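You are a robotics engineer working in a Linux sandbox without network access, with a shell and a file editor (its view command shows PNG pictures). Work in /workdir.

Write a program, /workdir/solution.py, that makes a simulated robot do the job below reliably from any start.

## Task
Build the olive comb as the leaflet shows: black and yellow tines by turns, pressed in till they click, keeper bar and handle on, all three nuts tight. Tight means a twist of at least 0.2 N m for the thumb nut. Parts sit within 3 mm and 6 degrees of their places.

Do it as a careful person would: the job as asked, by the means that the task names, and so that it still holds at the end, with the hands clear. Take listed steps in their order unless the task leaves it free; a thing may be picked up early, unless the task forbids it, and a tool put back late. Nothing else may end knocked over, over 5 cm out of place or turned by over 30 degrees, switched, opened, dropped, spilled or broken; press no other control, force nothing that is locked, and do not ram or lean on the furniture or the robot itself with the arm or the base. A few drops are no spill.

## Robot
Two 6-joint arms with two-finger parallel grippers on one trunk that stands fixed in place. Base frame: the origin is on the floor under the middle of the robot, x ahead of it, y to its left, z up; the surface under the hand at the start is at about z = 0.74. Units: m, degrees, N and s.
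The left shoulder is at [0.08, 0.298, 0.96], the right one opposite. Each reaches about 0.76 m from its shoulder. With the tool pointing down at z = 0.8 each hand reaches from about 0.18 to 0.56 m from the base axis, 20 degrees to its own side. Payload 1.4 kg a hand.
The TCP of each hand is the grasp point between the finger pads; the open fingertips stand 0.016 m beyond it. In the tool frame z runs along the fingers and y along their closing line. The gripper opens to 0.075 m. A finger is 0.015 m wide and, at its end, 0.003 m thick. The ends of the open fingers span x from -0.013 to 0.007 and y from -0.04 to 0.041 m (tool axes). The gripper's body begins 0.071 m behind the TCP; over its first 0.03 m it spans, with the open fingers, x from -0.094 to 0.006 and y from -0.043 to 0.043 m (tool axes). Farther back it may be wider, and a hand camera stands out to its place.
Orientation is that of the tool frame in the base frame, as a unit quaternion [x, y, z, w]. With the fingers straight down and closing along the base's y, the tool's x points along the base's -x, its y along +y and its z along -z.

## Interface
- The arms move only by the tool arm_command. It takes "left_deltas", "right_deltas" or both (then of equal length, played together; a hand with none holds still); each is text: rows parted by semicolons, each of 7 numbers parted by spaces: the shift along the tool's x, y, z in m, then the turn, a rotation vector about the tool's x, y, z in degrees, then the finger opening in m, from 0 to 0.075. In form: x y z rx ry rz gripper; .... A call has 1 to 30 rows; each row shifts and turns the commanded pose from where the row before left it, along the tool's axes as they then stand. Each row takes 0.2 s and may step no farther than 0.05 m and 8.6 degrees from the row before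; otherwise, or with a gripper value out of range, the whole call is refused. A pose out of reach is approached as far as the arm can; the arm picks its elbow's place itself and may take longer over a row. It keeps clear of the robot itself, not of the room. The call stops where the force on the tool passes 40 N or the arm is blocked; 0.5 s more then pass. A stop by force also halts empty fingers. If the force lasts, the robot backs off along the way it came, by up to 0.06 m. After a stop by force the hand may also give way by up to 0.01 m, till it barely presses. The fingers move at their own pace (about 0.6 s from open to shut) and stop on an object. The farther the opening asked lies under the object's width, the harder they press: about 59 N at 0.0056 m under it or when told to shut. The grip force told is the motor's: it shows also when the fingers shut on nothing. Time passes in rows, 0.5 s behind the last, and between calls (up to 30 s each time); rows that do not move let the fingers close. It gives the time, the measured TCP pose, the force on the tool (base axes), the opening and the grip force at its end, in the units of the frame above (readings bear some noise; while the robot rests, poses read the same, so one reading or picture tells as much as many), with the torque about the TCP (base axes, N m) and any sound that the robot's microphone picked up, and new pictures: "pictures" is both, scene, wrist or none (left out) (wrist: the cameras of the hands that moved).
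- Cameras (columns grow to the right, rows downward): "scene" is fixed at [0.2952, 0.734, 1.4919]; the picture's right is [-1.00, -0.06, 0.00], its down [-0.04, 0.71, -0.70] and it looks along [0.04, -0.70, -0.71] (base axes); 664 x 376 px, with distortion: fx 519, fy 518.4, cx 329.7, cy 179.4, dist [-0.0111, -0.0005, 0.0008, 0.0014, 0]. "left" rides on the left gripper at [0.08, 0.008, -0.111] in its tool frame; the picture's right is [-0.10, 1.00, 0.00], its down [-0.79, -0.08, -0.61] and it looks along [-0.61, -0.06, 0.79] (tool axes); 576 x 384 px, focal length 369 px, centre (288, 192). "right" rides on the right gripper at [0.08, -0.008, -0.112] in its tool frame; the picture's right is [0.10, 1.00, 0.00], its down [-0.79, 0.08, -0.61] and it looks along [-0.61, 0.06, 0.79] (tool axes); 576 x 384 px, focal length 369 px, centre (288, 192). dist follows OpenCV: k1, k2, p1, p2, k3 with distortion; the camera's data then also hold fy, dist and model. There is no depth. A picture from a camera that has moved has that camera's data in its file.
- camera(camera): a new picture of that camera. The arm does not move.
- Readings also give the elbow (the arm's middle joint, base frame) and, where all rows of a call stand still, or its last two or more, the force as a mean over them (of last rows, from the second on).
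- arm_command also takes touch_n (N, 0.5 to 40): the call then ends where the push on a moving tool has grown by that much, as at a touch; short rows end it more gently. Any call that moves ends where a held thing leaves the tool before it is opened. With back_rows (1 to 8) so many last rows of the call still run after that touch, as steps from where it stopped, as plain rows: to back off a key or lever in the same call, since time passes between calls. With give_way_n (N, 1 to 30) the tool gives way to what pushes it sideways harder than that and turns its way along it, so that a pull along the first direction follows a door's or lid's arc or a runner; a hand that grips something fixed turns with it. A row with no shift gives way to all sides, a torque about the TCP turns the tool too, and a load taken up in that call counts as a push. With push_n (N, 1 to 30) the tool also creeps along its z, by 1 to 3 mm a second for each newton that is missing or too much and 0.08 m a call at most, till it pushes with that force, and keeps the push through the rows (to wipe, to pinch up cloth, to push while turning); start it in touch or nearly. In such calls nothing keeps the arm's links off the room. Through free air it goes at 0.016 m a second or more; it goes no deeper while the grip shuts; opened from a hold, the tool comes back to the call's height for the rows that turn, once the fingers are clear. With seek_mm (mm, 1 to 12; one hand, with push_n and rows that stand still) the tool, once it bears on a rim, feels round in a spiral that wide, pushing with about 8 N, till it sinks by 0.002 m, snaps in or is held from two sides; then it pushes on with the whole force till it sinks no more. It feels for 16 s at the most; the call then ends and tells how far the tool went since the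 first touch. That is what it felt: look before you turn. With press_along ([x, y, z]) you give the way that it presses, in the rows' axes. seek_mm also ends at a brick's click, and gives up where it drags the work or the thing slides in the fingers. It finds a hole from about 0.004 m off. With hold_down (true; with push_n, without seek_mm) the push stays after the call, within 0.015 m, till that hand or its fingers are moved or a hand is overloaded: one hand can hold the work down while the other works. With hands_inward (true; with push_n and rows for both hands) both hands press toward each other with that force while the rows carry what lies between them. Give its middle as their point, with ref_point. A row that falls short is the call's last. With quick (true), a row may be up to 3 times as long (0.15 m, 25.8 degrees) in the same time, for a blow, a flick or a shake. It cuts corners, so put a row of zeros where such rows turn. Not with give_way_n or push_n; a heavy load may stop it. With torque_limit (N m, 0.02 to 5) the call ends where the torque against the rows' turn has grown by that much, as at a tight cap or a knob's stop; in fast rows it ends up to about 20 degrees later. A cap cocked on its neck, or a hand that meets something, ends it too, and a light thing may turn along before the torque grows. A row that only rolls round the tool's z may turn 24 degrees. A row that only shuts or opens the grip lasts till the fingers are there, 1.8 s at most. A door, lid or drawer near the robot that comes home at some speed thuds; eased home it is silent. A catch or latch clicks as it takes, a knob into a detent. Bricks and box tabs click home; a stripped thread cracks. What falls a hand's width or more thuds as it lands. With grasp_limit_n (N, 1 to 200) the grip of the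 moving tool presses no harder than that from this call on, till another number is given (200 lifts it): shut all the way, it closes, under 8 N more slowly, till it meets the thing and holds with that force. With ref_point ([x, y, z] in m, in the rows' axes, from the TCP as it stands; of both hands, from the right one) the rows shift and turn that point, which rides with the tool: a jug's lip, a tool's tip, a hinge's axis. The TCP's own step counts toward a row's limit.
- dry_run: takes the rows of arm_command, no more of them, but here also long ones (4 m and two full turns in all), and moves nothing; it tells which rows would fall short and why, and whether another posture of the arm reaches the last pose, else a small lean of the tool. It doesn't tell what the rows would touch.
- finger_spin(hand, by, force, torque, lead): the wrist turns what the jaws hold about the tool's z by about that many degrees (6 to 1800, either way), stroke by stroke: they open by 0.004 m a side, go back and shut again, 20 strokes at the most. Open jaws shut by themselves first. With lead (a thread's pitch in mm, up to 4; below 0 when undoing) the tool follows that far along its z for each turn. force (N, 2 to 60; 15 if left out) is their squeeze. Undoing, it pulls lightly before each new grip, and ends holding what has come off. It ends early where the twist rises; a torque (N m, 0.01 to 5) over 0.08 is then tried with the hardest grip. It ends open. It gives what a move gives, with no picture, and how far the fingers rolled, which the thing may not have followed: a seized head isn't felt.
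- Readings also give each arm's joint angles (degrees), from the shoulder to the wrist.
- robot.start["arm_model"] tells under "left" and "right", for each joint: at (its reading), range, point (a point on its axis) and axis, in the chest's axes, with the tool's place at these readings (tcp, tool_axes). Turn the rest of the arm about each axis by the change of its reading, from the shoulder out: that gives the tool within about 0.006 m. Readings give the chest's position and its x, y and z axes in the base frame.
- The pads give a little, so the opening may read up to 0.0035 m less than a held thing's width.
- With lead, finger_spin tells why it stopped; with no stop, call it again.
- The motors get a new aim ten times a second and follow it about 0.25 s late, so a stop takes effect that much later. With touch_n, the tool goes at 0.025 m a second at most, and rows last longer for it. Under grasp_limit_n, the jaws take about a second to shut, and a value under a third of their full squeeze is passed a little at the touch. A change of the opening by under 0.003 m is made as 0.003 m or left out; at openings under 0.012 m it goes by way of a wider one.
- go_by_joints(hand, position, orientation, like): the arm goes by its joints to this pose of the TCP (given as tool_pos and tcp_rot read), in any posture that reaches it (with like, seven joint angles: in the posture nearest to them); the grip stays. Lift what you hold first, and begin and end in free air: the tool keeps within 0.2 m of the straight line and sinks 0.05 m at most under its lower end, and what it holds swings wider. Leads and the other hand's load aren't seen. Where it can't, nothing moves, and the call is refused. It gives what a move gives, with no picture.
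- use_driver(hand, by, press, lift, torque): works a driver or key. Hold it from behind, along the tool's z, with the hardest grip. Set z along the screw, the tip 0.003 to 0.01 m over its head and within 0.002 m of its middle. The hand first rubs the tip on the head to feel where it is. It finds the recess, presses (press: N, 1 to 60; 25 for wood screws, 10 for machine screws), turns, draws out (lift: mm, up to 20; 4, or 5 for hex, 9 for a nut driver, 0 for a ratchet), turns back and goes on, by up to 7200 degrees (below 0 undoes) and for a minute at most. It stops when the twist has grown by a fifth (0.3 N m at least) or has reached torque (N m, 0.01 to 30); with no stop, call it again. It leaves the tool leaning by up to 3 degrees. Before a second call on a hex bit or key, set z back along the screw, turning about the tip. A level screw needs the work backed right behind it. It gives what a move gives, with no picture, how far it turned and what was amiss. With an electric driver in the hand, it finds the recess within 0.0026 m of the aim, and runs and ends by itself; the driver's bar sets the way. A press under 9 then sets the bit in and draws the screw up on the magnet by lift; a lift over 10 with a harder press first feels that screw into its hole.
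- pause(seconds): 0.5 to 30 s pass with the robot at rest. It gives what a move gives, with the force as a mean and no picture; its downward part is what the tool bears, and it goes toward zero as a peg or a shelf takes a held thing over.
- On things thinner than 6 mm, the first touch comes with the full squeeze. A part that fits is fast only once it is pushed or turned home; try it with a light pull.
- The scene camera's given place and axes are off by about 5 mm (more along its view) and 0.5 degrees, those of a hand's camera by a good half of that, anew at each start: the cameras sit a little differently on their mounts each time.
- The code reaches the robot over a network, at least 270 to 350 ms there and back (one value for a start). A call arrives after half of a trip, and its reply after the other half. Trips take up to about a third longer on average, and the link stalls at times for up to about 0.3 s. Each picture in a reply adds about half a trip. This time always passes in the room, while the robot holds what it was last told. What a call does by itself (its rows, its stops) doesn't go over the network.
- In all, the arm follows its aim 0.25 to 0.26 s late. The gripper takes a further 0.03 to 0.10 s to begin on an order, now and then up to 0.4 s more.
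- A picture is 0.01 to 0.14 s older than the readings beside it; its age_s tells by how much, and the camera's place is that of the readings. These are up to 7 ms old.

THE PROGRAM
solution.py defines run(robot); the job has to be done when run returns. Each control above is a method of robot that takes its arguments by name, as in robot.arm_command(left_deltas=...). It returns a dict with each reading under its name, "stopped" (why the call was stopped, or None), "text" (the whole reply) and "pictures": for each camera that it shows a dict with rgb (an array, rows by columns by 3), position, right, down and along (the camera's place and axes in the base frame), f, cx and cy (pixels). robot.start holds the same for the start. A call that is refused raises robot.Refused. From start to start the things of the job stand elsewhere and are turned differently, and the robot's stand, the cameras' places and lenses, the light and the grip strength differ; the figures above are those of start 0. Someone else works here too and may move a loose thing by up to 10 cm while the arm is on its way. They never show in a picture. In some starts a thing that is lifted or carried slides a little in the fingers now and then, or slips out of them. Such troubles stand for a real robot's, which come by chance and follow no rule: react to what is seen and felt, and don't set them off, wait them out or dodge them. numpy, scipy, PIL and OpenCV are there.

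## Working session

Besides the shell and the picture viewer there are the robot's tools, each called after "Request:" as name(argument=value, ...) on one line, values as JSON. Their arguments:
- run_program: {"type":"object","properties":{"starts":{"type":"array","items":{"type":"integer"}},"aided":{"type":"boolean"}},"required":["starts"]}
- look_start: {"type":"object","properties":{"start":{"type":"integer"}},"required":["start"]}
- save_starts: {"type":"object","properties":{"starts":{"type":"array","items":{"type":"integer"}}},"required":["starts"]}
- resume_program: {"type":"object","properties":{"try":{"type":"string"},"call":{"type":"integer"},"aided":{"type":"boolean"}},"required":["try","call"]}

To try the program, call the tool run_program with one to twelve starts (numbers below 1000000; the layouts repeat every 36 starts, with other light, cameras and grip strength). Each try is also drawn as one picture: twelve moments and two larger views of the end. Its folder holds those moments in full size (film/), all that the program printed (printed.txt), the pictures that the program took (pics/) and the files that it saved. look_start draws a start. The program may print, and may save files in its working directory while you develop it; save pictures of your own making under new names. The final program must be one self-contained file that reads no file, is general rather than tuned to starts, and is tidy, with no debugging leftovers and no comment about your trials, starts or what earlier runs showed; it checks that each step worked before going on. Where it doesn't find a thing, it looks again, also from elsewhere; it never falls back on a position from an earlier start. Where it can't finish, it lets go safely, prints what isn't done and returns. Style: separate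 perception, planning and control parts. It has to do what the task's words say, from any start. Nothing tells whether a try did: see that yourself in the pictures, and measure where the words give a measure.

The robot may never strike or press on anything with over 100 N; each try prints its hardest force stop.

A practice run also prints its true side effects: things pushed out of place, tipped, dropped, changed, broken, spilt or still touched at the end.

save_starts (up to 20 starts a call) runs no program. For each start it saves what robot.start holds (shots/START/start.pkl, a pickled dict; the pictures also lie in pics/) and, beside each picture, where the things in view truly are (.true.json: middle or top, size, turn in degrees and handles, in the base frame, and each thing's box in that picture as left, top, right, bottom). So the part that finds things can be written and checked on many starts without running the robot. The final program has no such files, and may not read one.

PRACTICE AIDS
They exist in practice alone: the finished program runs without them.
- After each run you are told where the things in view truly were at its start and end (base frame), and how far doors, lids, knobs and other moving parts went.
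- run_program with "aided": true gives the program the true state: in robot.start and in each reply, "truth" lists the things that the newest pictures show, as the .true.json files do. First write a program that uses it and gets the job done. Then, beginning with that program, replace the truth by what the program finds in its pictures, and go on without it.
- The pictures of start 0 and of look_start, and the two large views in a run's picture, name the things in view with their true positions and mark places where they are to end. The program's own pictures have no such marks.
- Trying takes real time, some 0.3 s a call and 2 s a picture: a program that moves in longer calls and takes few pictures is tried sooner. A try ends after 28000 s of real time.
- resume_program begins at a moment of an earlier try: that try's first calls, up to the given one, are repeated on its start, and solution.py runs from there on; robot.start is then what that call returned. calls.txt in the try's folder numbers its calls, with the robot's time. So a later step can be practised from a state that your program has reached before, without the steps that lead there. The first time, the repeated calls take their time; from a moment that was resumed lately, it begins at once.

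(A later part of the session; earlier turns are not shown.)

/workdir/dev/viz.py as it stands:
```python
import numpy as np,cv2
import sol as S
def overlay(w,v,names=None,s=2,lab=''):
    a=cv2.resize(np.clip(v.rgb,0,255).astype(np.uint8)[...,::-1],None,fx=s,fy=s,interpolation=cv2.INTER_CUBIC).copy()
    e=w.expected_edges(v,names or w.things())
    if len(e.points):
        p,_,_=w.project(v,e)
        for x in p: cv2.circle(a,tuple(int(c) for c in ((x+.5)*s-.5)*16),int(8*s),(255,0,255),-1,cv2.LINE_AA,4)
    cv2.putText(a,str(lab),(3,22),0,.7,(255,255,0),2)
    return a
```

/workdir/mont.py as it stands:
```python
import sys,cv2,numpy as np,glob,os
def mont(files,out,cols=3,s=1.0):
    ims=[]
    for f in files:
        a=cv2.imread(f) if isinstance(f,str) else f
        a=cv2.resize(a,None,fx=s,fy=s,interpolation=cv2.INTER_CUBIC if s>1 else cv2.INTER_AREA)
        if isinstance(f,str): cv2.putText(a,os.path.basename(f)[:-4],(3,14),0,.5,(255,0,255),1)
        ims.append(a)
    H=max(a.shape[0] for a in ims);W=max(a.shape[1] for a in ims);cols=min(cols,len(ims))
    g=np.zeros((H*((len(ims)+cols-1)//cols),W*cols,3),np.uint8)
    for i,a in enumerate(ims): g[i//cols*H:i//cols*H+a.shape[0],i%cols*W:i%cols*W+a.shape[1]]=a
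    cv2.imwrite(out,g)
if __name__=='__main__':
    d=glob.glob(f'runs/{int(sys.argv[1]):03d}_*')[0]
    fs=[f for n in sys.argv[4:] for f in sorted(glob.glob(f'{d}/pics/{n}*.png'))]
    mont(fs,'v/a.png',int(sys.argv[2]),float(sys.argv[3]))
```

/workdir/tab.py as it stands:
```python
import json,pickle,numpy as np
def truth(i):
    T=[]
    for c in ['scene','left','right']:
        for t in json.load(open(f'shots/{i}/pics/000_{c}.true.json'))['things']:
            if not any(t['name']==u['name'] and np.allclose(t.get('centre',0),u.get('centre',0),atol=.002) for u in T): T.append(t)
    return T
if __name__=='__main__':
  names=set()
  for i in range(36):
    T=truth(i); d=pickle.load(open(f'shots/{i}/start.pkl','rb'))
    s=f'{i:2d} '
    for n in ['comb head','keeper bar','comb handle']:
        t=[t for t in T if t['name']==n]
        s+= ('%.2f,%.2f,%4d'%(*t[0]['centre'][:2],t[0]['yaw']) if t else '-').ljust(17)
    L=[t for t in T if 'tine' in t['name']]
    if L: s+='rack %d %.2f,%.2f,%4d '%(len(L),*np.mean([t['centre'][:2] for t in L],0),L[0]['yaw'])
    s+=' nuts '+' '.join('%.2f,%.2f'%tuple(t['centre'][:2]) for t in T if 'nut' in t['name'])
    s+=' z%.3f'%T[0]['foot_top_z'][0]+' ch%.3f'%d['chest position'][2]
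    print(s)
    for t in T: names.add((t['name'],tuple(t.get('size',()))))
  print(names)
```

```bash
cd /workdir && cat build.py dev/rec.py dev/x4.py dev/x5.py dev/x9.py dev/t_plan.py dev/ed.py; ls dev runs | head -150
```

```text
# build.py [final | devmain [run snaplabel]]
import glob,sys,pickle,zlib,base64
s=''.join(open(f).read() for f in sorted(glob.glob('/workdir/src/*.py'))).rstrip()+'\n'
open('/workdir/dev/sol.py','w').write(s)
if len(sys.argv)>1:
    if sys.argv[1]!='final':
        snap=label=None;n=0
        if len(sys.argv)>2:
            label=sys.argv[3];n,b=pickle.load(open(glob.glob(f'/workdir/runs/{sys.argv[2]}/snaps.pkl')[0],'rb'))[label];snap=base64.b64encode(b).decode();print('resume at call',n)
        s+=open('/workdir/dev/rec.py').read()+open(f'/workdir/dev/{sys.argv[1]}.py').read()+f'\nSNAP_LABEL={label!r}\nSNAP={snap!r}\nSNAP_BASE={n}\n'
    compile(s,'s','exec')
    open('/workdir/solution.py','w').write(s)

# ---------------- dev only
import pickle, time as _time, traceback, base64, zlib
np.set_printoptions(precision=2, suppress=True, linewidth=200)
_OUT = []
import sys as _sys, types as _types
_m = _sys.modules['solx'] = _types.ModuleType('solx')
for _c in (Lead, Step): _c.__module__ = 'solx'; setattr(_m, _c.__name__, _c)
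_REC = None
def say(*a):
    _OUT.append('[%d %.0f] ' % (len(_REC.log) - 1, _REC.t) + ' '.join(('%.2f' % x) if isinstance(x, float) else str(x) for x in a))
class Rec:
    def __init__(s, robot):
        global _REC
        _REC = s
        s.robot = robot; s.start = robot.start; s.Refused = robot.Refused; s.log = [('start', {}, robot.start)]; s.t = robot.start.get('time', 0); s.snaps = {}; s.job = None; s.t0 = _time.time()
    def __getattr__(s, name):
        def f(**kw):
            r = getattr(s.robot, name)(**kw)
            k = dict(r); s.t = r.get('time', s.t)
            if r.get('pictures'):
                k['pictures'] = {c: {**p, 'rgb': None} for c, p in r['pictures'].items()}
                if s.job: k['world'] = zlib.compress(pickle.dumps(s.job.world.__dict__), 1)
            if s.job: k['aim_before'] = dict(s.job.arms.aim)
            k['real'] = _time.time() - s.t0
            s.log.append((name, kw, k))
            extra = [l for l in r['text'].split('\n') if 'out of reach' in l or not l.startswith(('time', 'left', 'right', 'chest', 'stops so', 'stopped'))]
            if name != 'camera' and (extra or r.get('stopped')): say('  TEXT', r.get('stopped') or '', '|'.join(extra)[:300])
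            return r
        return f
    def snap(s, label):
        j = s.job
        s.snaps[label] = (len(s.log) - 1 + SNAP_BASE * (s.start['time'] > 0), zlib.compress(pickle.dumps((j.world.__dict__, {k: v for k, v in j.arms.__dict__.items() if k not in ('robot', 'world', 'reply')}, {k: v for k, v in j.__dict__.items() if k not in ('arms', 'world', 'lookout', 'hands', 'start', 'runners')}, {k: v for k, v in j.hands.__dict__.items() if k not in ('arms', 'world', 'lookout')})), 1))
        say('SNAP', label); say('  stretch', *[j.world.errors[h][STRETCH] / DEG for h in SIDES])
    def save(s):
        say('real time', _time.time() - s.t0, 'cpu', _time.process_time(), 'pictures', sum(len(r.get('pictures') or ()) for _, _, r in s.log))
        pickle.dump(s.log, open('log.pkl', 'wb')); pickle.dump(s.snaps, open('snaps.pkl', 'wb')); open('out.txt', 'w').write('\n'.join(_OUT) + '\n')
_fitted = fitted
_M = []
def fitted(*a, **k):
    t, m = _fitted(*a, **k); _M.append('%d/%d' % (m.shown, m.expected)); return t, m
def _seeing(f):
    def g(world, view, name, *a, **k):
        before = world.place[name]; _M.clear()
        tool = world.pose(view.camera)
        ok = f(world, view, name, *a, **k); d = inverse(before) @ world.place[name]
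        say('  ' + f.__name__, view.camera, name, ok, *_M, (d[:3, 3] / MM).round(1), (rotation_vector(d) / DEG).round(1), 'arm', ((world.pose(view.camera) - tool)[:3, 3] / MM).round(1))
        return ok
    return g
track, recognise = _seeing(track), _seeing(recognise)
def _moving(f):
    def g(self, side, goal, *a, **k):
        r = f(self, side, goal, *a, **k)
        say('   ', f.__name__, side[0], (goal[:3, 3] / MM).round(), 'lean %d' % round(np.arccos(min(1, -goal[2, 2])) / DEG), 'miss', (self.miss(side, goal) / MM).round(1), 'bias', (self.lead[side].terms[:, 0] / DEG).round(1), self.lead[side].terms[:, 1].round(1), 'F', self.reply[side + '_contact_force'], 'gap %.1f' % (self.world.gap[side] / MM))
        return r
    return g
Arms.travel, Arms.glide = _moving(Arms.travel), _moving(Arms.glide)
def _short(x):
    if isinstance(x, np.ndarray): return '(%.3f %.3f %d)' % (x[0, 3], x[1, 3], yaw_of(x) / DEG) if x.shape == (4, 4) else str(x.round(3)) if x.size < 7 else 'arr%d' % len(x)
    if isinstance(x, Step): return x.name
    if isinstance(x, View): return 'v'
    if isinstance(x, (tuple, list)): return '(' + ' '.join(map(_short, x)) + ')'
    return '%.4f' % x if isinstance(x, float) else str(x)[:30]
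def _traced(f):
    def g(self, *a, **k):
        say('>', f.__name__, *map(_short, a))
        r = f(self, *a, **k)
        if r is not None: say('<', f.__name__, _short(r))
        return r
    return g
for _c, _names in ((Hands, 'take insert set_down let_go move put_back slide'), (NutRunner, 'wring run_down'), (Lookout, 'survey find_again find sits review'), (Arms, 'press twist')):
    for _n in _names.split():
        if hasattr(_c, _n): setattr(_c, _n, _traced(getattr(_c, _n)))
_hos = height_over_seat
def height_over_seat(world, view, name, seat):
    _M.clear(); h = _hos(world, view, name, seat); say('  HEIGHT', name, h and float(h / MM), *_M, truth(name[:3], world.pose(name)[:3, 3])); return h
_pa = plan_arrangement
def plan_arrangement(world, steps):
    t = _time.process_time(); m = _pa(world, steps); say('  PLAN', _short(m[::-1]), 'cpu', _time.process_time() - t); return m
_do = Job.do
def _do2(self, step):
    try: return _do(self, step)
    except Trouble as t:
        say('TROUBLE', t, [f.name for f in traceback.extract_tb(t.__traceback__) if f.name != 'g'][2:]); _REC.snap('trouble%d' % (len(_REC.log) - 1)); raise
Job.do = _do2
def truth(name, near=None):
    for _, _, r in _REC.log[::-1]:
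        if r.get('pictures'):
            ts = [t for t in r.get('truth') or [] if name in t['name']]
            if near is not None: ts = sorted(ts, key=lambda t: length(np.array(t['centre']) - near))[:1]
            return [(t['centre'], t['yaw'], t['tilt']) for t in ts]
def run(robot):
    rec = Rec(robot)
    try:
        resumed = robot.start.get('time', 1) > 0
        if resumed:
            first = robot.start if 'left_tool_pos' in robot.start else robot.pause(seconds=0.5)
            rec.start = {**first, 'pictures': {'scene': dict(right=[1, 0, 0], down=[0, 1, 0], along=[0, 0, 1], position=[0, 0, 0])}}
        job = rec.job = Job(rec)
        if SNAP and resumed:
            w, a, j, h = pickle.loads(zlib.decompress(base64.b64decode(SNAP)))
            job.world.__dict__.update(w); job.arms.__dict__.update(a); job.__dict__.update(j); job.hands.__dict__.update(h)
        main(job, rec, SNAP_LABEL if resumed else None)
    except Exception:
        say(traceback.format_exc()); print(_OUT[-1][-200:])
    finally:
        rec.save()
def main(job, rec, label):
    w, a = job.world, job.arms
    if not label:
        job.look_round(); rec.snap('surveyed')
    try:
        while job.steps:
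            rec.snap(job.steps[0].name)
            job.persist(job.steps[0]); job.steps.pop(0)
        print('done')
    except Trouble as t: print('GAVE UP', t); say('GAVE UP', t)
    job.withdraw()
def main(job, rec, label):
    w, a = job.world, job.arms
    if not label:
        job.look_round(); rec.snap('surveyed'); job.steps = job.steps[11:]
    try:
        while job.steps:
            rec.snap(job.steps[0].name)
            job.persist(job.steps[0]); job.steps.pop(0)
        print('done')
    except Trouble as t: print('GAVE UP', t); say('GAVE UP', t)
    job.withdraw()
def probes(n, seed=0):
    rng = np.random.default_rng(seed); U = rng.uniform
    def ok(side, tools):
        q, spare = solve_joints(inverse(ARM_BASE[side]) @ tools)
        return (spare > .008).all() and (q > JOINT_LOW + .03).all() and (q < JOINT_HIGH - .03).all() and body_room(side, q).min() > .01, q
    while n:
        s = SIDES[rng.integers(2)]; o = OTHER[s]
        P = np.array([U(.33, .58), U(-.2, .2), U(.79, .85)])
        post = shift(*P) @ leaning(bearing(s, P) + U(-70, 70) * DEG, U(0, 62) * DEG) @ turn(z=rng.choice([0, 0, 0, 0, 1, -1]) * U(0, np.pi / 2))
        a = np.sign(ARM_BASE[o][1, 3]) * np.pi / 2 + U(-85, 85) * DEG; u = np.array([np.cos(a), np.sin(a), 0])
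        N = P + .16 * u; N[2] = U(.776, .87)
        T = shift(*N) @ leaning(bearing(o, N) + U(-115, 115) * DEG, rng.choice([0, U(-10, 30)]) * DEG)
        line = np.array([shift(*(u * d)) @ T for d in np.linspace(.12, -.1, 12)])
        (g1, q1), (g2, q2) = ok(s, post[None]), ok(o, line)
        if g1 and g2:
            n -= 1; yield s, q1[0], q2
def main(job, rec, label):
    w = job.world; out = []; t0 = _time.time()
    for s, q1, q2 in probes(1500):
        o = OTHER[s]; kw = {}
        paths = {s: np.vstack([np.linspace(w.joints[s], q1, 7), [q1] * 11]), o: np.vstack([np.linspace(w.joints[o], q2[0], 7), q2[1:]])}
        for h, p in paths.items():
            T = link_frames(p)[-1]; st = inverse(T[:-1]) @ T[1:]
            kw[h + '_deltas'] = '; '.join(' '.join('%.5f' % v for v in (*r, .036 if h == o else .01)) for r in np.c_[st[:, :3, 3], rotation_vector(st) / DEG])
        try: text = rec.robot.dry_run(**kw)['text']
        except rec.Refused as e: text = 'REFUSED ' + str(e)
        out.append((s, q1, q2, text))
        if _time.time() - t0 > 1500: break
    pickle.dump(out, open('probes.pkl', 'wb')); print(len(out), _time.time() - t0, out[0][3][:300])
import sys,pickle,time,os;sys.path.insert(0,'/workdir');sys.path.insert(0,'/workdir/dev');os.chdir('/workdir')
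from sol import *
import sol as S,tab
from mont import mont
np.set_printoptions(precision=2,suppress=True,linewidth=200)
LEAF=pickle.load(open('dev/leaf.pkl','rb'))
def tp(t):
    T=on_table(*t['centre'][:2],t['yaw']*DEG)
    return T@shift(y=.035) if t['name']=='comb head' else T
def mk(i):
    d=pickle.load(open(f'shots/{i}/start.pkl','rb'));w=World(d['pictures']['scene']);T=tab.truth(i)
    for h in SIDES: w.read_arm(h,solve_joints(inverse(ARM_BASE[h])@parking(h))[0],.075)
    g=lambda n:[tp(t) for t in T if t['name']==n]
    w.put('head',g('comb head')[0]);w.put('bar',g('keeper bar')[0]);w.put('handle',g('comb handle')[0]);w.put('leaflet',LEAF[i])
    L=g('long tine');w.put('rack',on_table(*np.mean([t[:2,3] for t in L],0),yaw_of(L[0]))@shift(y=-.024))
    for c in (BLACK,YELLOW):
        for n,s in zip([n for n in TINES if TINES[n]==c],RACK_SLOTS[c]): w.put(n,s,parent='rack')
    N=g('thumb nut');rng=np.random.default_rng(i)
    v=View('scene',d['pictures']['scene']);v.classify(w.eye('scene'));w.put('nut 1',np.eye(4))
    N+=[c for c in candidates(w,[v],'nut 1',WORK_AREA) if all(length(c[:2,3]-n[:2,3])>.03 for n in N)]
    for n,p in zip(NUTS,N): w.put(n,p)
    if os.environ.get('ERR'):
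        r=np.random.default_rng(i+int(os.environ['ERR']))
        for h in SIDES: w.errors[h][[0,1,9,10,11]]=r.normal(size=5)*[.008,.008,3*DEG,2*DEG,2*DEG]
    for n in NUTS[len(N):]:
        while True:
            p=shift(*rng.uniform(-.08,.02,1),*rng.uniform(-.12,.1,1))@N[0]
            if gaps(w,w.things(),p,footprint(n))>.03: w.put(n,p);break
    P=obstacles(w)[:-1,:2];w.table=(P.min(0)-[0,.11],P.max(0)+[0,.11])
    return w
def draw(ws,lab):
    a=np.full((300,400,3),255,np.uint8);px=lambda p:np.c_[200-(p[:,1]+.05)*330,300-(p[:,0]-.02)*330].astype(np.int32)
    cv2.rectangle(a,*map(tuple,px(np.array(ws[0].table))),(200,200,200),1)
    for k,w in enumerate(ws):
        for n in w.things():
            col={'head':(0,100,255),'bar':(120,120,120),'handle':(30,80,140),'rack':(100,200,220),'leaflet':(255,200,200)}.get(n,(0,160,0) if n in NUTS else (0,0,0))
            for s in SHAPES[n].solids:
                h=cv2.convexHull(px(apply(w.pose(n),s.corners)))
                cv2.fillConvexPoly(a,h,col) if k==1 else cv2.polylines(a,[h],True,col if k==0 else (255,0,255) if n=='head' else col)
    for h in SIDES: cv2.circle(a,tuple(px(ARM_BASE[h][None,:3,3])[0]),4,(0,0,0),-1)
    cv2.putText(a,str(lab),(3,22),0,.7,(0,0,255),2);return a
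if __name__=='__main__':
  ims=[]
  for i in eval(sys.argv[1]):
    w=mk(i);t0=time.time();steps=leaflet_steps(w);ws=[w.fork()];s=f'{i:2d}'
    try:
      served=0
      for k,st in enumerate(steps):
        if served<=0:
            for n in w.loose_parts():
              for res in (AMPLE,SCANT,SCANT):
                if not can_take(w,n,res):
                    P=plan_slide(w,n,res)
                    if P: w.put(n,P[3]@w.pose(n));s+=f' [SLIDE {n} {res} {P[2]} {P[3][:2,3]}]'
                    elif res==SCANT and (m:=plan_clearing(w,n)): w.put(*m);s+=f' [CLEAR {m[0]}]'
            moves,served=plan_arrangement(w,steps[k:]);s+=f' <{served}>'
            for n,p in moves:
                g=plan_grip(w,n,p);sp=w.joints_for(SIDES[g[0]],w.pose(n)@GRIPS[n].tools[g[1],g[2]])[1];s+=' !%d'%(sp/MM) if sp<.026 else '';w.put(n,p);s+=' [H%s%d %.2f,%.2f,%d]'%('LR'[g[0]],g[1],p[0,3],p[1,3],yaw_of(p)/DEG) if n=='head' else ' [%s]'%n[0]
            ws.append(w.fork())
        g=plan_grip(w,st.name,w.pose('head')@st.seat,st.rise)
        sp=min(w.joints_for(SIDES[g[0]],w.pose(st.name)@GRIPS[st.name].tools[g[1],g[2]])[1],1)
        c=costs_at(w,st.name,w.pose('head')@st.seat,LEAVING,st.rise)[g[0],g[1]];sp2=w.joints_for(SIDES[g[0]],w.pose('head')@st.seat@GRIPS[st.name].tools[g[1],c.argmin()])[1]
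        if min(sp,sp2)<.026: s+=' !%s:%d/%d'%(st.name[0],sp/MM,sp2/MM)
        lean=lambda T:round(np.arccos(-T[2,2])/DEG)
        if k>11 and k!=15: s+=' %s%s%d'%(st.name[0],'LR'[g[0]],lean(GRIPS[st.name].tools[g[1],0]))
        if st.name in NUTS:
            h,T,sp,po=plan_stroke(w,st);s+='/%s%d%s%s'%(h[0],lean(T),'' if sp>2 else ':%d'%round(sp/DEG),'' if po is None else '+%d'%lean(po))
        w.put(st.name,st.seat,parent='head');served-=1
    except Trouble as e: s+=' FAIL '+str(e)
    print(s,'%.0fs'%(time.time()-t0),flush=True);ims.append(draw(ws,i))
  mont(ims,sys.argv[2] if len(sys.argv)>2 else 'v/a.png',5,.9)
def sub(f,a,b):
    import glob
    f=f if '/' in f else glob.glob(f'/workdir/src/{f}_*.py')[0]
    s=open(f).read(); assert s.count(a)==1,(f,s.count(a),a); open(f,'w').write(s.replace(a,b,1))
def cut(f,a,z,b):
    "replace from a up to (not including) z"
    import glob
    f=f if '/' in f else glob.glob(f'/workdir/src/{f}_*.py')[0]
    s=open(f).read(); assert s.count(a)==1,(f,s.count(a),a); i=s.index(a); j=s.index(z,i+len(a)) if z else len(s); open(f,'w').write(s[:i]+b+s[j:])
dev:
aa.pkl
aa.py
aa2.py
aa3.py
aa4.py
ba0.pkl
ba0.py
ba1.pkl
ba1.py
base0.py
body.py
body2.py
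bound.npy
data.py
drift.py
e1.py
e2.py
e3.py
ed.py
epi.py
err.py
err2.py
fake.py
fake2.py
far.py
farnuts.py
fing.pkl
fing.py
fing2.py
fit0.py
held.py
hfit.py
hg.py
hpics.py
hy.py
lagdata.py
leaf.pkl
lg.sh
mksnap.py
models0.py
pathchk.py
pecks.py
q1.py
q2.py
q3.py
rec.py
rp.py
show1.py
sol.py
someone.py
sun.py
t1.py
t2.py
t3.py
t4.py
t5.py
t6.py
t_acq.py
t_hand.py
t_holes.py
t_leaf.py
t_mask.py
t_plan.py
t_scene.py
t_table.py
t_tine.py
tight.py
top.py
tr.sh
tt.py
viz.py
wr.py
wr2.py
wr3.py
x1.py
x2.py
x3.py
x4.py
x5.py
x6.py
x7.py
x8.py
x9.py

runs:
004_start0
005_start0
005_start11
005_start2
005_start25
006_start20
007_start25
008_start11
009_start11
010_start11
011_start11
011_start13
011_start16
011_start20
012_start11
012_start13
012_start16
012_start20
013_start11
014_start13
015_start36
015_start37
015_start38
015_start39
015_start40
015_start41
015_start42
015_start43
015_start44
015_start45
015_start46
015_start47
016_start48
016_start49
017_start100
017_start101
018_start47
018_start54
018_start59
018_start60
018_start63
018_start70
019_start106
019_start77
019_start83
019_start90
019_start96
019_start99
021_start104
021_start106
021_start37
021_start38
021_start44
021_start45
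021_start50
021_start51
021_start54
021_start59
021_start60
021_start77
022_start45
023_start106
023_start38
023_start44
```

```bash
cd /workdir && grep -n "^def \|^class \|^# [A-Z]" src/c_perception.py && sed -n '/^class World/,/^def /p' src/c_perception.py | head -230
```

```text
2:# Perception: pictures
5:def ramp(values, low, high):
9:def sample(image, pixels):
16:class View:
131:def fit_mount(side, shots):
178:# Perception: what is where
181:def spread(across, up, tilt, yaw):
186:# What an arm's readings may be off by: its base, its joints' zeros, what is added to these as the
198:class Edges:
208:class Match:
221:class World:
488:# Perception: finding things
500:def probes_of(world, name):
506:def likely_poses(world, view, name, area, count):
543:def fitted(world, view, name, rounds, trial=None):
551:def is_sound(name, match):
555:def displacement(name, before, after):
560:def miscount(world, view):
572:def accept(world, trial, view, name):
578:def track(world, view, name):
599:def height_over_seat(world, view, name, seat):
608:def is_taken(world, name, place):
614:def candidates(world, views, name, area):
622:def recognise(world, view, name, near, unmoved=False):
648:def find_leaflet(world, views):
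661:def find_table(world, views):
class World:
    """A Kalman filter over the poses of the things and the errors of arms and cameras.

    A thing's pose counts from its parent: a hand, another thing, or None for the room.
    """

    def __init__(self, scene_picture):
        axes = [scene_picture[key] for key in ("right", "down", "along")]
        self.scene_as_told = from_axes(axes, scene_picture["position"])
        self.mount = dict(CAMERA_MOUNT)
        self.joints, self.gap, self.block = {}, {}, {}
        self.table = None       # two corners of what is known to be table
        self.mishaps = []       # tool poses that did not work out
        size = 0
        for name in (*SIDES, "scene", *SHAPES):
            self.block[name] = size + np.arange(len(ARM_SPREAD) if name in SIDES else 6)
            size += len(self.block[name])
        self.covariance = np.zeros((size, size))
        self.start_over()

    def start_over(self):
        self.parent, self.place = {}, {}
        self.errors = {side: np.zeros(len(ARM_SPREAD)) for side in SIDES}
        self.covariance *= 0
        for side in SIDES:
            self.loosen(side, ARM_SPREAD)
        self.put("scene", self.scene_as_told, spread(5, 10, 0.5, 0.5))

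    def fork(self):
        """A copy to try things on."""
        return copy.deepcopy(self)

    def adopt(self, other):
        self.__dict__.update(other.fork().__dict__)

    # ---- things

    def things(self):
        return [name for name in SHAPES if name in self.place]

    def loose_parts(self):
        """The parts that lie about, and have still to go onto the head."""
        return [name for name in self.things()
                if self.parent[name] is None and name not in ("head", "rack", "leaflet")]

    def family(self, name):
        """The thing, or hand, and all that rides on it."""
        riders = [other for other in self.things() if self.parent[other] == name]
        return [name] + [member for rider in riders for member in self.family(rider)]

    def put(self, name, place, deviations=np.zeros(6), parent=None):
        self.parent[name], self.place[name] = parent, place
        self.covariance[self.block[name]] = self.covariance[:, self.block[name]] = 0
        self.loosen(name, deviations)

    def loosen(self, name, deviations):
        block = self.block[name]
        self.covariance[block, block] += deviations**2

    def loosen_about(self, name, frame, deviations):
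        """Allow for shifts along, and turns about, the axes of a frame in the room."""
        slopes = np.linalg.solve(frame_twists(self.pose(name)), frame_twists(frame)) * deviations
        self.covariance[np.ix_(self.block[name], self.block[name])] += slopes @ slopes.T

    def jostle(self, name, deviations):
        """Allow for shifts and turns of a thing on the table."""
        self.loosen_about(name, shift(*self.pose(name)[:3, 3]),
                          deviations * [1, 1, 1, 1, 1, name not in NUTS])

    def clasp(self, name, side, hold, deviations):
        """Let a thing ride in a hand, whose pads centre it and square it to their faces."""
        off = self.relative(name, side) @ hold
        in_hand = shift(off[0, 3], 0, off[2, 3]) @ turn(y=rotation_vector(off)[1]) @ inverse(hold)
        self.put(name, in_hand, parent=side)
        self.loosen_about(name, self.pose(side), deviations)

    def held(self, side):
        """The thing in a hand, or None."""
        return next((name for name in self.things() if self.parent[name] == side), None)

    def forget(self, name):
        for member in self.family(name):
            self.place.pop(member, None)
            self.parent.pop(member, None)

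    def pose(self, name):
        """The pose of a thing, or of a hand's tool, in the room."""
        if name is None:
            return np.eye(4)
        if name in SIDES:
            return self.arm_frames(name, self.joints[name])[-1]
        return self.pose(self.parent[name]) @ self.place[name]

    def relative(self, name, frame):
        return inverse(self.pose(frame)) @ self.pose(name)

    def shape(self, name):
        return hand_shape(round(self.gap[name] / MM)) if name in SIDES else SHAPES[name]

    def eye(self, camera):
        return self.pose(camera) @ self.mount.get(camera, np.eye(4))

    # ---- arms

    def read_arm(self, side, joints, gap):
        """Take an arm's new reading; the farther it has moved, the less its local errors hold."""
        moved = joints - self.joints.get(side, joints)
        self.joints[side], self.gap[side] = joints, gap
        self.fade(side, LOCAL, 0.98 * np.exp(-length(moved) / 0.6), 0)
        self.fade(side, STRETCH, np.exp(-abs(moved[2]) / 1.5), 0)
        self.fade(side, PLAY, np.exp(-abs(moved[0]) / (3 * BACKLASH)),
                  -BACKLASH * np.sign(moved[0]))

    def fade(self, side, part, keep, towards):
        block = self.block[side][part]
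        self.errors[side][part] = keep * self.errors[side][part] + (1 - keep) * towards
        self.covariance[block] *= keep
        self.covariance[:, block] *= keep
        self.covariance[block, block] += (1 - keep**2) * ARM_SPREAD[part]**2

    def joint_errors(self, side, joints):
        out = self.errors[side][ZEROS] + self.errors[side][STRETCH] * stretch(joints)
        out[..., :1] += self.errors[side][PLAY]
        out[..., 1:3] += self.errors[side][SAG] * sag_loads(joints)
        return out

    def arm_frames(self, side, joints):
        """Where the links and the tool truly are when the joints read like this."""
        errors = self.errors[side]
        frames = link_frames(joints + self.joint_errors(side, joints))
        frames[-1] = frames[-1] @ nudge(errors[TOOL] + errors[LOCAL])
        return ARM_BASE[side] @ nudge(errors[BASE]) @ frames

    def joints_for(self, side, tools):
        """The readings at which the tool truly has these poses, and the reach left over."""
        errors = self.errors[side]
        joints, spare = solve_joints(inverse(ARM_BASE[side] @ nudge(errors[BASE])) @ tools
                                     @ inverse(nudge(errors[TOOL] + errors[LOCAL])))
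        return joints - self.joint_errors(side, joints - errors[ZEROS]), spare

    # ---- filtering

    def twists(self, name):
        """How a thing or hand moves in the room with each entry of the state (6 x n)."""
        if name is None:
            return np.zeros((6, len(self.covariance)))
        if name not in SIDES:
            out = self.twists(self.parent[name])
            out[:, self.block[name]] = frame_twists(self.pose(name))
            return out
        frames = self.arm_frames(name, self.joints[name])
        hinges, tool = joint_twists(frames), frame_twists(frames[-1])
        out = self.twists(None)
        out[:, self.block[name]] = np.hstack([
            frame_twists(ARM_BASE[name] @ shift(*self.errors[name][:3])), hinges,
            hinges * stretch(self.joints[name]), hinges[:, 1:3] * sag_loads(self.joints[name]),
            tool, tool, hinges[:, :1]])
        return out

    def correct(self, change):
        for side in SIDES:
            self.errors[side] = self.errors[side] + change[self.block[side]]
        for name in self.place:
            self.place[name] = self.place[name] @ nudge(change[self.block[name]])

    def expected_edges(self, view, names):
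        """The edge points of these things that nothing hides from the view."""
        eye = self.eye(view.camera)
        spacing = (2.5 if view.camera == "scene" else 4) / view.focal[0]
        parts = []
        for name in names:
            frame, shape = self.pose(name), SHAPES[name]
            points, outward, edges = shape.outline((inverse(frame) @ eye)[:3, 3], spacing)
            parts.append((np.full(len(points), name), points, outward, shape.looks[edges],
                          shape.is_loop[edges], apply(frame, points), outward @ frame[:3, :3].T))
        columns = [np.concatenate(column) for column in zip(*parts)]
        keep = view.shows(view.pixels(apply(inverse(eye), columns[5])))
        owners, points, outward, looks, is_loop, spots, ways = (c[keep] for c in columns)
        keep = np.ones(len(spots), bool)
        distance = length(spots - eye[:3, 3])
        bodies = [(name, inverse(self.pose(name))) for name in (*self.things(), *SIDES)
                  if name != view.camera]
        for pixels in (0.3, 2.5):
            aside = pixels * distance / view.focal[0]
            beside = spots + ways * aside[:, None]
            for name, to_body in bodies:
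                share, look = self.shape(name).cast((to_body @ eye)[:3, 3], apply(to_body, beside))
                allowed = np.where(is_loop & (owners == name), 5 * MM + 2 * aside, MM + aside)
                keep &= (1 - share) * distance < allowed
                dark_on_dark = (looks == BLACK) & (name in SIDES)
                keep &= np.isinf(share) | ~((look == looks) | dark_on_dark)
        slack = np.where(looks == GREEN, NUT_LOBES, 0.15 * MM) * view.focal[0] / distance
        return Edges(owners[keep], points[keep], outward[keep], looks[keep], slack[keep])

    def project(self, view, edges):
        """The edges' pixels and normals, and how the state moves them along these normals."""
        eye = self.eye(view.camera)
        spots, ways = np.zeros_like(edges.points), np.zeros_like(edges.points)
        groups = [(str(name), edges.owners == name) for name in np.unique(edges.owners)]
        for name, own in groups:
            frame = self.pose(name)
            spots[own] = apply(frame, edges.points[own])
            ways[own] = edges.outward[own] @ frame[:3, :3].T
        seen = apply(inverse(eye), spots)
        normals = unit((ways @ eye[:3, :3])[:, :2])
        pulls = np.c_[normals, -(normals * seen[:, :2]).sum(1) / seen[:, 2]]
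        pulls = (pulls * view.focal[0] / seen[:, 2:]) @ eye[:3, :3].T
        wrenches = np.c_[pulls, np.cross(spots, pulls)]
        slopes, of_camera = np.zeros((len(spots), len(self.covariance))), self.twists(view.camera)
        for name, own in groups:
            slopes[own] = wrenches[own] @ (self.twists(name) - of_camera)
        return view.pixels(seen), normals, slopes

    def absorb(self, slopes, misses, weights, so_far):
        """One step of the iterated update. Returns the whole change and the covariance after it."""
        weighted = slopes.T * weights
        after = np.linalg.solve(np.eye(len(so_far)) + self.covariance @ (weighted @ slopes),
                                self.covariance)
        total = after @ (weighted @ (misses + slopes @ so_far))
        self.correct(total - so_far)
        return total, (after + after.T) / 2

    def fit(self, view, names, like=None):
        """Update the state from the edges of these things. Returns a Match for each of them.

        With `like`, another world, the search for the edges begins where that one has them.
        """
        matches = {name: Match() for name in names}
        change = np.zeros(len(self.covariance))
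        edges = (like or self).expected_edges(view, names)
```

```bash
cd /workdir && cat dev/aa4.py; cat dev/hy.py; cat dev/tr.sh dev/lg.sh; ls runs | tail -20; cat dev/fake2.py
```

```text
from aa3 import *
from scipy.optimize import minimize
def full(x):
    a=x.reshape(-1,3);rows=[(a[i,0],0,a[i,1],a[i,2]) for i in range(6)]
    return np.array(rows+[(a[6,0],s*a[7,0],a[6,1],a[6,2]) for s in (1,-1)]).ravel()
fr=np.array([3,3,6,6,6,6,6,6])
x=np.array([5,-3,51, 69,-68,38, -44,-150,33, 88,-122,20, -5,-10,32, -40,-75,55, -75,-68,25, 45,0,0.])
def loss(x):
    d=model(fr,full(x))[0];return np.where(d>0,20*d,-d).mean()+max(0,20-x[11])
for _ in range(3): x=minimize(loss,x,method='Powell',options=dict(maxfev=2500)).x
p=full(x).round();d,_,use=model(fr,p);print(np.percentile(d,[0,1,10,50,90,99,100]));print(np.c_[fr,p.reshape(-1,4),np.bincount(use,minlength=len(fr))])
import aa3
D=pickle.load(open('dev/aa.pkl','rb'));aa3.B=np.array([(a[3],a[4]) for a in D]);aa3.F=[np.moveaxis(ARM_BASE[s]@link_frames(aa3.B[:,i]),0,1) for i,s in enumerate(SIDES)]
d=model(fr,p)[0];hit=np.array([a[2] for a in D]);print('hit',np.sort(d[hit]).round());print('ok',np.percentile(d[~hit],[0,.1,1,5,10,25,50]))
import sys; sys.path.insert(0,'dev')
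from rp import *
for d in sorted(glob.glob(f'/workdir/runs/{sys.argv[1]}*')):
    R=Run(os.path.basename(d)); lines=open(d+'/out.txt').read().split('\n')
    marks=[(int(l[1:].split()[0]),l.split('SNAP ')[1].strip()) for l in lines if 'SNAP' in l and 'trouble' not in l]+[(10**6,'')]
    for k,((a,nut),(b,_)) in enumerate(zip(marks,marks[1:])):
        if not nut.startswith('nut') or (len(sys.argv)>2 and marks[k-1][1]!='handle'): continue
        ev=[]
        for l in lines:
            if not l.startswith('['): continue
            i=int(l[1:].split()[0])
            if a<=i<b:
                if '< wring' in l: ev.append((i,'W%d'%(100*float(l.split()[-1]))))
                if 'torque grew' in l: ev.append((i,'S'))
                if 'TROUBLE' in l: ev.append((i,'!'))
                if '> move head' in l: ev.append((i+.5,'MOVE'))
        last=None;pos=[]
        for i in R.P:
            if a<=i<=b:
                H=[t for t in R.L[i][2].get('truth') or [] if t['name']=='comb head']
                if H: pos.append(H[0]['centre'][:2])
                if H and H[0]['yaw']!=last: last=H[0]['yaw'];ev.append((i,'%d'%last))
        if pos: print(d.split('start')[1],nut[-1],np.round((np.array(pos[-1])-pos[0])/MM),' '.join(e[1] for e in sorted(ev)))
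#!/bin/bash
# tr.sh RUNPREFIX : troubles per start
for d in /workdir/runs/$1*; do echo "== $(basename $d)"; awk '/SNAP [a-z]/ && !/SNAP trouble/ {s=$4" "$5" "$6} /TROUBLE|GAVE|Error/ {print s": "$0}' $d/out.txt | sed "s/TROUBLE the //; s/is not where it was/LOST/; s/'//g" | cut -c1-170; done
#!/bin/bash
# lg.sh RUN from to : log lines between calls
awk -v a=$2 -v b=$3 '{n=substr($1,2)+0} n>=a && n<=b' /workdir/runs/$1/out.txt | sed 's/bias.*F/F/; s/  */ /g' | cut -c1-${4:-170}
034_start54
034_start60
034_start67
034_start90
035_start67
036_start67
037_start67
038_start360
038_start363
038_start364
038_start366
038_start367
038_start370
038_start371
038_start372
038_start373
038_start376
038_start377
038_start379
039_start1
# kinematic dry test with perception stubbed out
import sys,pickle,numpy as np,os,time
sys.path.insert(0,'/workdir');sys.path.insert(0,'/workdir/dev')
import t_plan
import solution as S
from scipy.spatial.transform import Rotation as R
i=int(sys.argv[1]);w0=t_plan.mk(i);os.chdir('/tmp')
class F:
    class Refused(Exception): pass
    def __init__(s,i):
        s.start=pickle.load(open(f'/workdir/shots/{i}/start.pkl','rb'));s.r=dict(s.start);s.T={h:S.pose(R.from_quat(s.r[h+'_tcp_rot']).as_matrix(),s.r[h+'_tool_pos']) for h in S.SIDES};s.n=0
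    def arm_command(s,**k):
        s.r['stopped']=None;s.r['text']='snap';s.r['left_ft_torque']=s.r['right_ft_torque']=[0,0,.4]
        for h in S.SIDES:
            if h+'_deltas' in k:
                rows=np.array([[float(x) for x in r.split()] for r in k[h+'_deltas'].split(';')]);m=3 if k.get('quick') else 1
                assert np.linalg.norm(rows[:,:3],axis=1).max()<.05*m and np.linalg.norm(rows[:,3:6],axis=1).max()<8.6*m and len(rows)<=30
                if 'torque_limit' in k and s.n>=19: rows=rows[:1]
                for r in rows: s.T[h]=s.T[h]@S.nudge(np.r_[r[:3],r[3:6]*S.DEG])
                q=S.solve_joints(S.inverse(S.ARM_BASE[h])@s.T[h])[0];g=rows[-1,6]
                if g>0: s.r[h+'_finger_gap']=g;s.g=g
                else: s.r[h+'_finger_gap']=s.g-.016 if abs(s.g-.036)>1e-4 else .0265
                s.r.update({h+'_tool_pos':s.T[h][:3,3],h+'_tcp_rot':R.from_matrix(s.T[h][:3,:3]).as_quat(),h+'_joint angles':np.insert(q/S.DEG*S.READING_SIGNS[h]+S.READING_ZEROS,2,0)})
                s.r['time']+=.2*len(rows)+.9
        if 'torque_limit' in k:
            s.n+=1
            if s.n>=20: s.r['stopped']='torque'
        if abs(getattr(s,'g',0)-.043)<1e-4: s.n=0
        return {**s.r,'pictures':{}}
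    def camera(s,camera): s.r['time']+=.5;return {'text':'','pictures':{camera:s.start['pictures'][camera]}}
def survey(self,s):
    for n in w0.things(): self.world.put(n,w0.place[n],parent=w0.parent[n])
    self.world.table=w0.table
S.Lookout.survey=survey;S.track=lambda *a:True;S.recognise=lambda *a:True;S.height_over_seat=lambda *a:0.0
S.run(F(i))
```

```bash
cd /workdir && export OMP_NUM_THREADS=1 && python build.py && python dev/hy.py 038; cat dev/aa3.py | head -40; ls runs/038_start379
```

```text
360 1 [-13.   9.] -92 -93 -94 -95 -96 -97 -98 -99 S W23 -98 W26 -97 W33
360 2 [-9.  5.] -97 -98 -97 -96 S W27 -97 W45 W30 -96 W38
360 1 [-4.  1.] -96 S -97 W58 -98 W47 -99
360 3 [-16. -90.] -99 ! ! ! ! -98 S -102 W-2 S -99 W6 S W7 -100 S -102 W5 S -104 W4 S -107 W0 S W0 S ! -110 -111 S -113 W3 S -116 W5 S ! -119 S -120 W32 ! ! -125 MOVE -120 W-1 -118 S ! -124 S -127 W22 ! -129 W30 ! -130 W39 !
363 3 [-2.  0.] -59 -58 -59 -60 -61 S -60 W48 -58 W42 -60
363 2 [ 15. -91.] -60 MOVE -70 S -71 W24 W38 -72 W42 W43 -73
363 3 [-1. -3.] -73 S -71 W30 W23 W32 -72
363 1 [-1.  1.] -72 -73 S W27 -72 W47 W46 -73 W36
364 1 [ 0. -2.] -60 -61 -62 S -61 W22 -60 W21 -59 W39
364 3 [-1.  3.] -59 -58 -57 S W22 -56 W25 W41 -58 W51 -59
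364 1 [-4.  0.] -59 S -58 W45 W27 -59 W38
364 2 [2. 4.] -59 ! -60 -61 S -63 ! S -59 W37 -62 W35 -61 W31 -62 W36 -61
366 2 [-10.   8.] 102 101 100 99 S W23 98 W22 100 W30 W38
366 1 [-10.   2.] 100 99 98 S 96 W28 97 W26 W32 98 W37 97
366 2 [-6. 11.] 97 MOVE -120 MOVE -100 S W44 W50 -103
366 3 [-6.  1.] -102 -103 S -107 W24 W32 -108 W39 W57 -107
367 1 [-11.   6.] -99 -100 -101 -102 -103 -104 -105 S -104 W22 W29 -105 W38
367 3 [ 14. -10.] -105 MOVE ! -104 MOVE -90 -89 S W26 -88 W37 W41 -87 W28 W36
367 1 [-5.  1.] -87 S -85 W31 -87 W29 -88 W36 -87
367 2 [  0. -97.] -87 -88 S -92 W31 -91 ! MOVE -100 W21 ! W24 -102 W36 -101
370 1 [-12.   1.] -99 -100 -101 -102 -103 -104 S -103 W13 -102 S W21 -104 W26 -105 W36 -106
370 2 [ 53. -13.] -106 MOVE -91 -90 -89 -88 -87 S W33 W30 -88 W45 W43
370 1 [-4.  2.] -88 S W50 W29 -89 W26 -90 W39 -91
370 3 [-11.  -6.] -30 -31 -32 -33 -34 -35 S W26 -38 W25 -36 W40 -38 W34 -37
371 1 [14.  0.] -59 -60 -59 -58 S W27 -57 W30 W24 -56 W31 -57 W28 -56 W33 -55
371 3 [  7. -48.] -55 MOVE -80 -79 -78 -77 -76 S -77 W28 W33 W52 W49
371 1 [-3.  2.] -77 S -76 W44 -77 W42 -81
371 2 [ 3. -9.] -80 ! ! -81 ! S -79 W39 W56 ! -83 W33 -86 ! ! W27 W60 -89
372 2 [-13.  13.] -60 -61 -62 -63 -65 S -66 W21 -65 W34 -64
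372 1 [-13. -40.] -64 MOVE -80 -79 -78 S -79 W18 -78 W39 -79 W35 W46 -80
372 2 [ 38. -90.] -80 MOVE -100 S W25 -101 W32 -102
372 3 [ 2. -6.] -102 ! S ! -106 S -105 W45 -107 W36 -110 W39 ! -114 W58 -118
373 3 [-11.  19.] -89 -90 -91 -92 -93 -94 -95 -97 S -98 W50 W47 -97
373 2 [0. 0.] ! ! ! ! ! ! ! ! ! ! ! ! -97
376 3 [-4.  4.] -70 -71 -72 S W25 -71 W33 -70
376 2 [-8.  4.] -70 -71 -70 -69 S -71 W19 W21 -70 W30 -71 W32 -72
376 3 [-5.  0.] -72 S -71 W34 W27 -72 W33 -73
376 1 [-1.  6.] -73 ! -74 -75 S W22 -74 W30 W36 W39 -76
377 2 [0. 0.] ! ! ! ! ! ! ! ! ! ! ! ! -101
379 1 [-8. 28.] -100 -102 -104 -106 -107 -108 -109 S -110 W30 -109 W26 W36 -110
379 2 [-1. 18.] -110 -109 S -112 W49 -111 W36 -112 W51 -113 W56 -112
379 1 [1. 6.] -112 S -113 W41 -114 W28 W30 -115 W36 -117
379 3 [-65.  14.] -117 -118 -120 S ! -124 ! MOVE -130 S -133 W45 ! ! ! ! ! MOVE ! MOVE ! MOVE ! MOVE ! MOVE !
import sys; sys.path.insert(0,'dev')
from rp import *
from scipy.optimize import least_squares
B=np.load('dev/bound.npy')
F=[np.moveaxis(ARM_BASE[s]@link_frames(B[:,i]),0,1) for i,s in enumerate(SIDES)]
init=[(2,245,0,60,40),(2,180,0,60,35),(3,0,0,-40,40),(3,50,0,-74,40),(6,-44,0,-166,40),(6,-44,0,-120,45),(6,-44,40,-85,45),(6,-44,-40,-85,45),(6,-75,0,-80,40),(6,-10,0,-80,40),(6,-30,20,-45,35),(6,-30,-20,-45,35),(6,0,0,0,20)]
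def model(fr,p):
    p=p.reshape(-1,4);c=[np.einsum('nkij,kj->nki',f[:,fr,:3,:3],p[:,:3])+f[:,fr][...,:3,3]/MM for f in F]
    v=c[0][:,:,None]-c[1][:,None];d=(length(v)-p[:,3][:,None]-p[:,3]).reshape(len(B),-1);k=d.argmin(1);i,j=np.divmod(k,len(fr));n=np.arange(len(B))
    u=unit(v[n,i,j]);J=np.zeros((len(B),len(fr),4))
    J[n,i,:3]+=np.einsum('ni,nij->nj',u,F[0][n,fr[i],:3,:3]);J[n,j,:3]-=np.einsum('ni,nij->nj',u,F[1][n,fr[j],:3,:3]);J[n,i,3]-=1;J[n,j,3]-=1
    return d[n,k],J.reshape(len(B),-1),np.r_[i,j]
def fit(init,seed):
    rng=np.random.default_rng(seed);fr=np.array([a[0] for a in init]);p0=np.array([a[1:] for a in init],float).ravel();p0+=rng.normal(size=len(p0))*8*(seed>0)
    r=least_squares(lambda p:np.r_[model(fr,p)[0],.05*(p-p0)],p0,lambda p:np.vstack([model(fr,p)[1],.05*np.eye(len(p0))]),loss='soft_l1',f_scale=2,max_nfev=150)
    return r.cost,fr,r.x
if __name__=='__main__':
  for c,fr,p in sorted([fit(init,s) for s in range(8)],key=lambda x:x[0])[:2]:
    d,_,use=model(fr,p);print(c,d.std(),np.percentile(d,[0,1,10,50,90,99,100]))
    print(np.c_[fr,p.reshape(-1,4).round(),np.bincount(use,minlength=len(fr))])
calls.txt
film
film.png
log.pkl
out.txt
pics
printed.txt
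snaps.pkl
solution.py
```

```bash
cd /workdir && python -c "
import tab
for t in tab.truth(1): print(t['name'],t['centre'],t['yaw'])
" | sort | awk 'NR%1==0' | head -30; cat dev/rp.py
```

```text
comb handle [0.346, -0.244, 0.753] 2.0
comb head [0.479, -0.089, 0.767] -83.0
keeper bar [0.286, -0.366, 0.746] -92.0
long tine [0.382, 0.329, 0.794] -60.0
long tine [0.4, 0.298, 0.794] -60.0
long tine [0.418, 0.266, 0.794] -60.0
long tine [0.436, 0.235, 0.794] -60.0
long tine [0.453, 0.204, 0.794] -60.0
long tine [0.471, 0.173, 0.794] -60.0
short tine [0.349, 0.29, 0.783] -60.0
short tine [0.367, 0.258, 0.783] -60.0
short tine [0.385, 0.227, 0.783] -60.0
short tine [0.403, 0.196, 0.783] -60.0
short tine [0.421, 0.165, 0.783] -60.0
thumb nut [0.402, -0.412, 0.748] -49.0
thumb nut [0.608, -0.266, 0.748] -78.0
import pickle,glob,zlib,sys,os,numpy as np,cv2,json
sys.path.insert(0,'/workdir');sys.path.insert(0,'/workdir/dev')
from mont import mont
from sol import *
import sol as S
from viz import overlay
np.set_printoptions(precision=2,suppress=True,linewidth=200)
class U(pickle.Unpickler):
    def find_class(s,m,n): return getattr(S,n) if m in('solution','__main__','solx') else super().find_class(m,n)
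def loads(b):
    import io;return U(io.BytesIO(b)).load()
def upgraded(d):
    w=World.__new__(World);w.__dict__.update(d)
    if len(w.errors['left'])==27:
        n=World(dict(right=[1,0,0],down=[0,1,0],along=[0,0,1],position=[0,0,0]))
        idx=np.concatenate([np.delete(b,np.arange(12,18)) if k in SIDES else b for k,b in n.block.items()])
        n.covariance[np.ix_(idx,idx)]=w.covariance;w.covariance=n.covariance;w.block=n.block
        w.errors={s:np.insert(e,12,np.zeros(6)) for s,e in w.errors.items()}
    return w
class Run:
    def __init__(s,run):
        s.d=sorted(glob.glob(f'/workdir/runs/{run}*'))[0] if not os.path.isdir(f'/workdir/runs/{run}') else f'/workdir/runs/{run}';s.L=pickle.load(open(s.d+'/log.pkl','rb'))
        s.P=[i for i,(n,k,r) in enumerate(s.L) if r.get('pictures')]
    def pic(s,i,c=None):
        r=s.L[i][2];c=c or list(r['pictures'])[0];p=dict(r['pictures'][c])
        if p['rgb'] is None: p['rgb']=cv2.imread(sorted(glob.glob(f'{s.d}/pics/*_{c}.png'),key=lambda f:int(os.path.basename(f).split('_')[0]))[-sum(1 for k in s.P if k>=i and c in s.L[k][2]['pictures'])])[...,::-1]
        return c,p
    def bgr(s,i,c=None):
        a=np.ascontiguousarray(s.pic(i,c)[1]['rgb'][...,::-1]).copy();cv2.putText(a,str(i),(3,22),0,.7,(255,255,0),2);return a
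    def world(s,i):
        w=upgraded(loads(zlib.decompress(s.L[i][2]['world'])));s.read(w,i);return w
    def read(s,w,i):
        a=Arms.__new__(Arms);a.world=w
        while 'left_tool_pos' not in s.L[i][2]: i-=1
        a.take_readings(s.L[i][2])
    def view(s,i,w=None,c=None):
        w=w or s.world(i);c,p=s.pic(i,c);v=View(c,p)
        if c in SIDES: v.hide_fingers(w.mount[c],w.gap[c])
        v.classify(w.eye(c));return w,v
def show(ims,cols=2,s=1): mont(ims,'/workdir/v/a.png',cols,s)
if __name__=='__main__':
    R=Run(sys.argv[1]);print(R.P);show([R.bgr(int(i)) for i in sys.argv[4:]],int(sys.argv[2]),float(sys.argv[3]))
def snap(run,label):
    n,b=pickle.load(open(f'/workdir/runs/{run}/snaps.pkl','rb'))[label];w,a,j=loads(zlib.decompress(b))[:3];return upgraded(w),a,j
```

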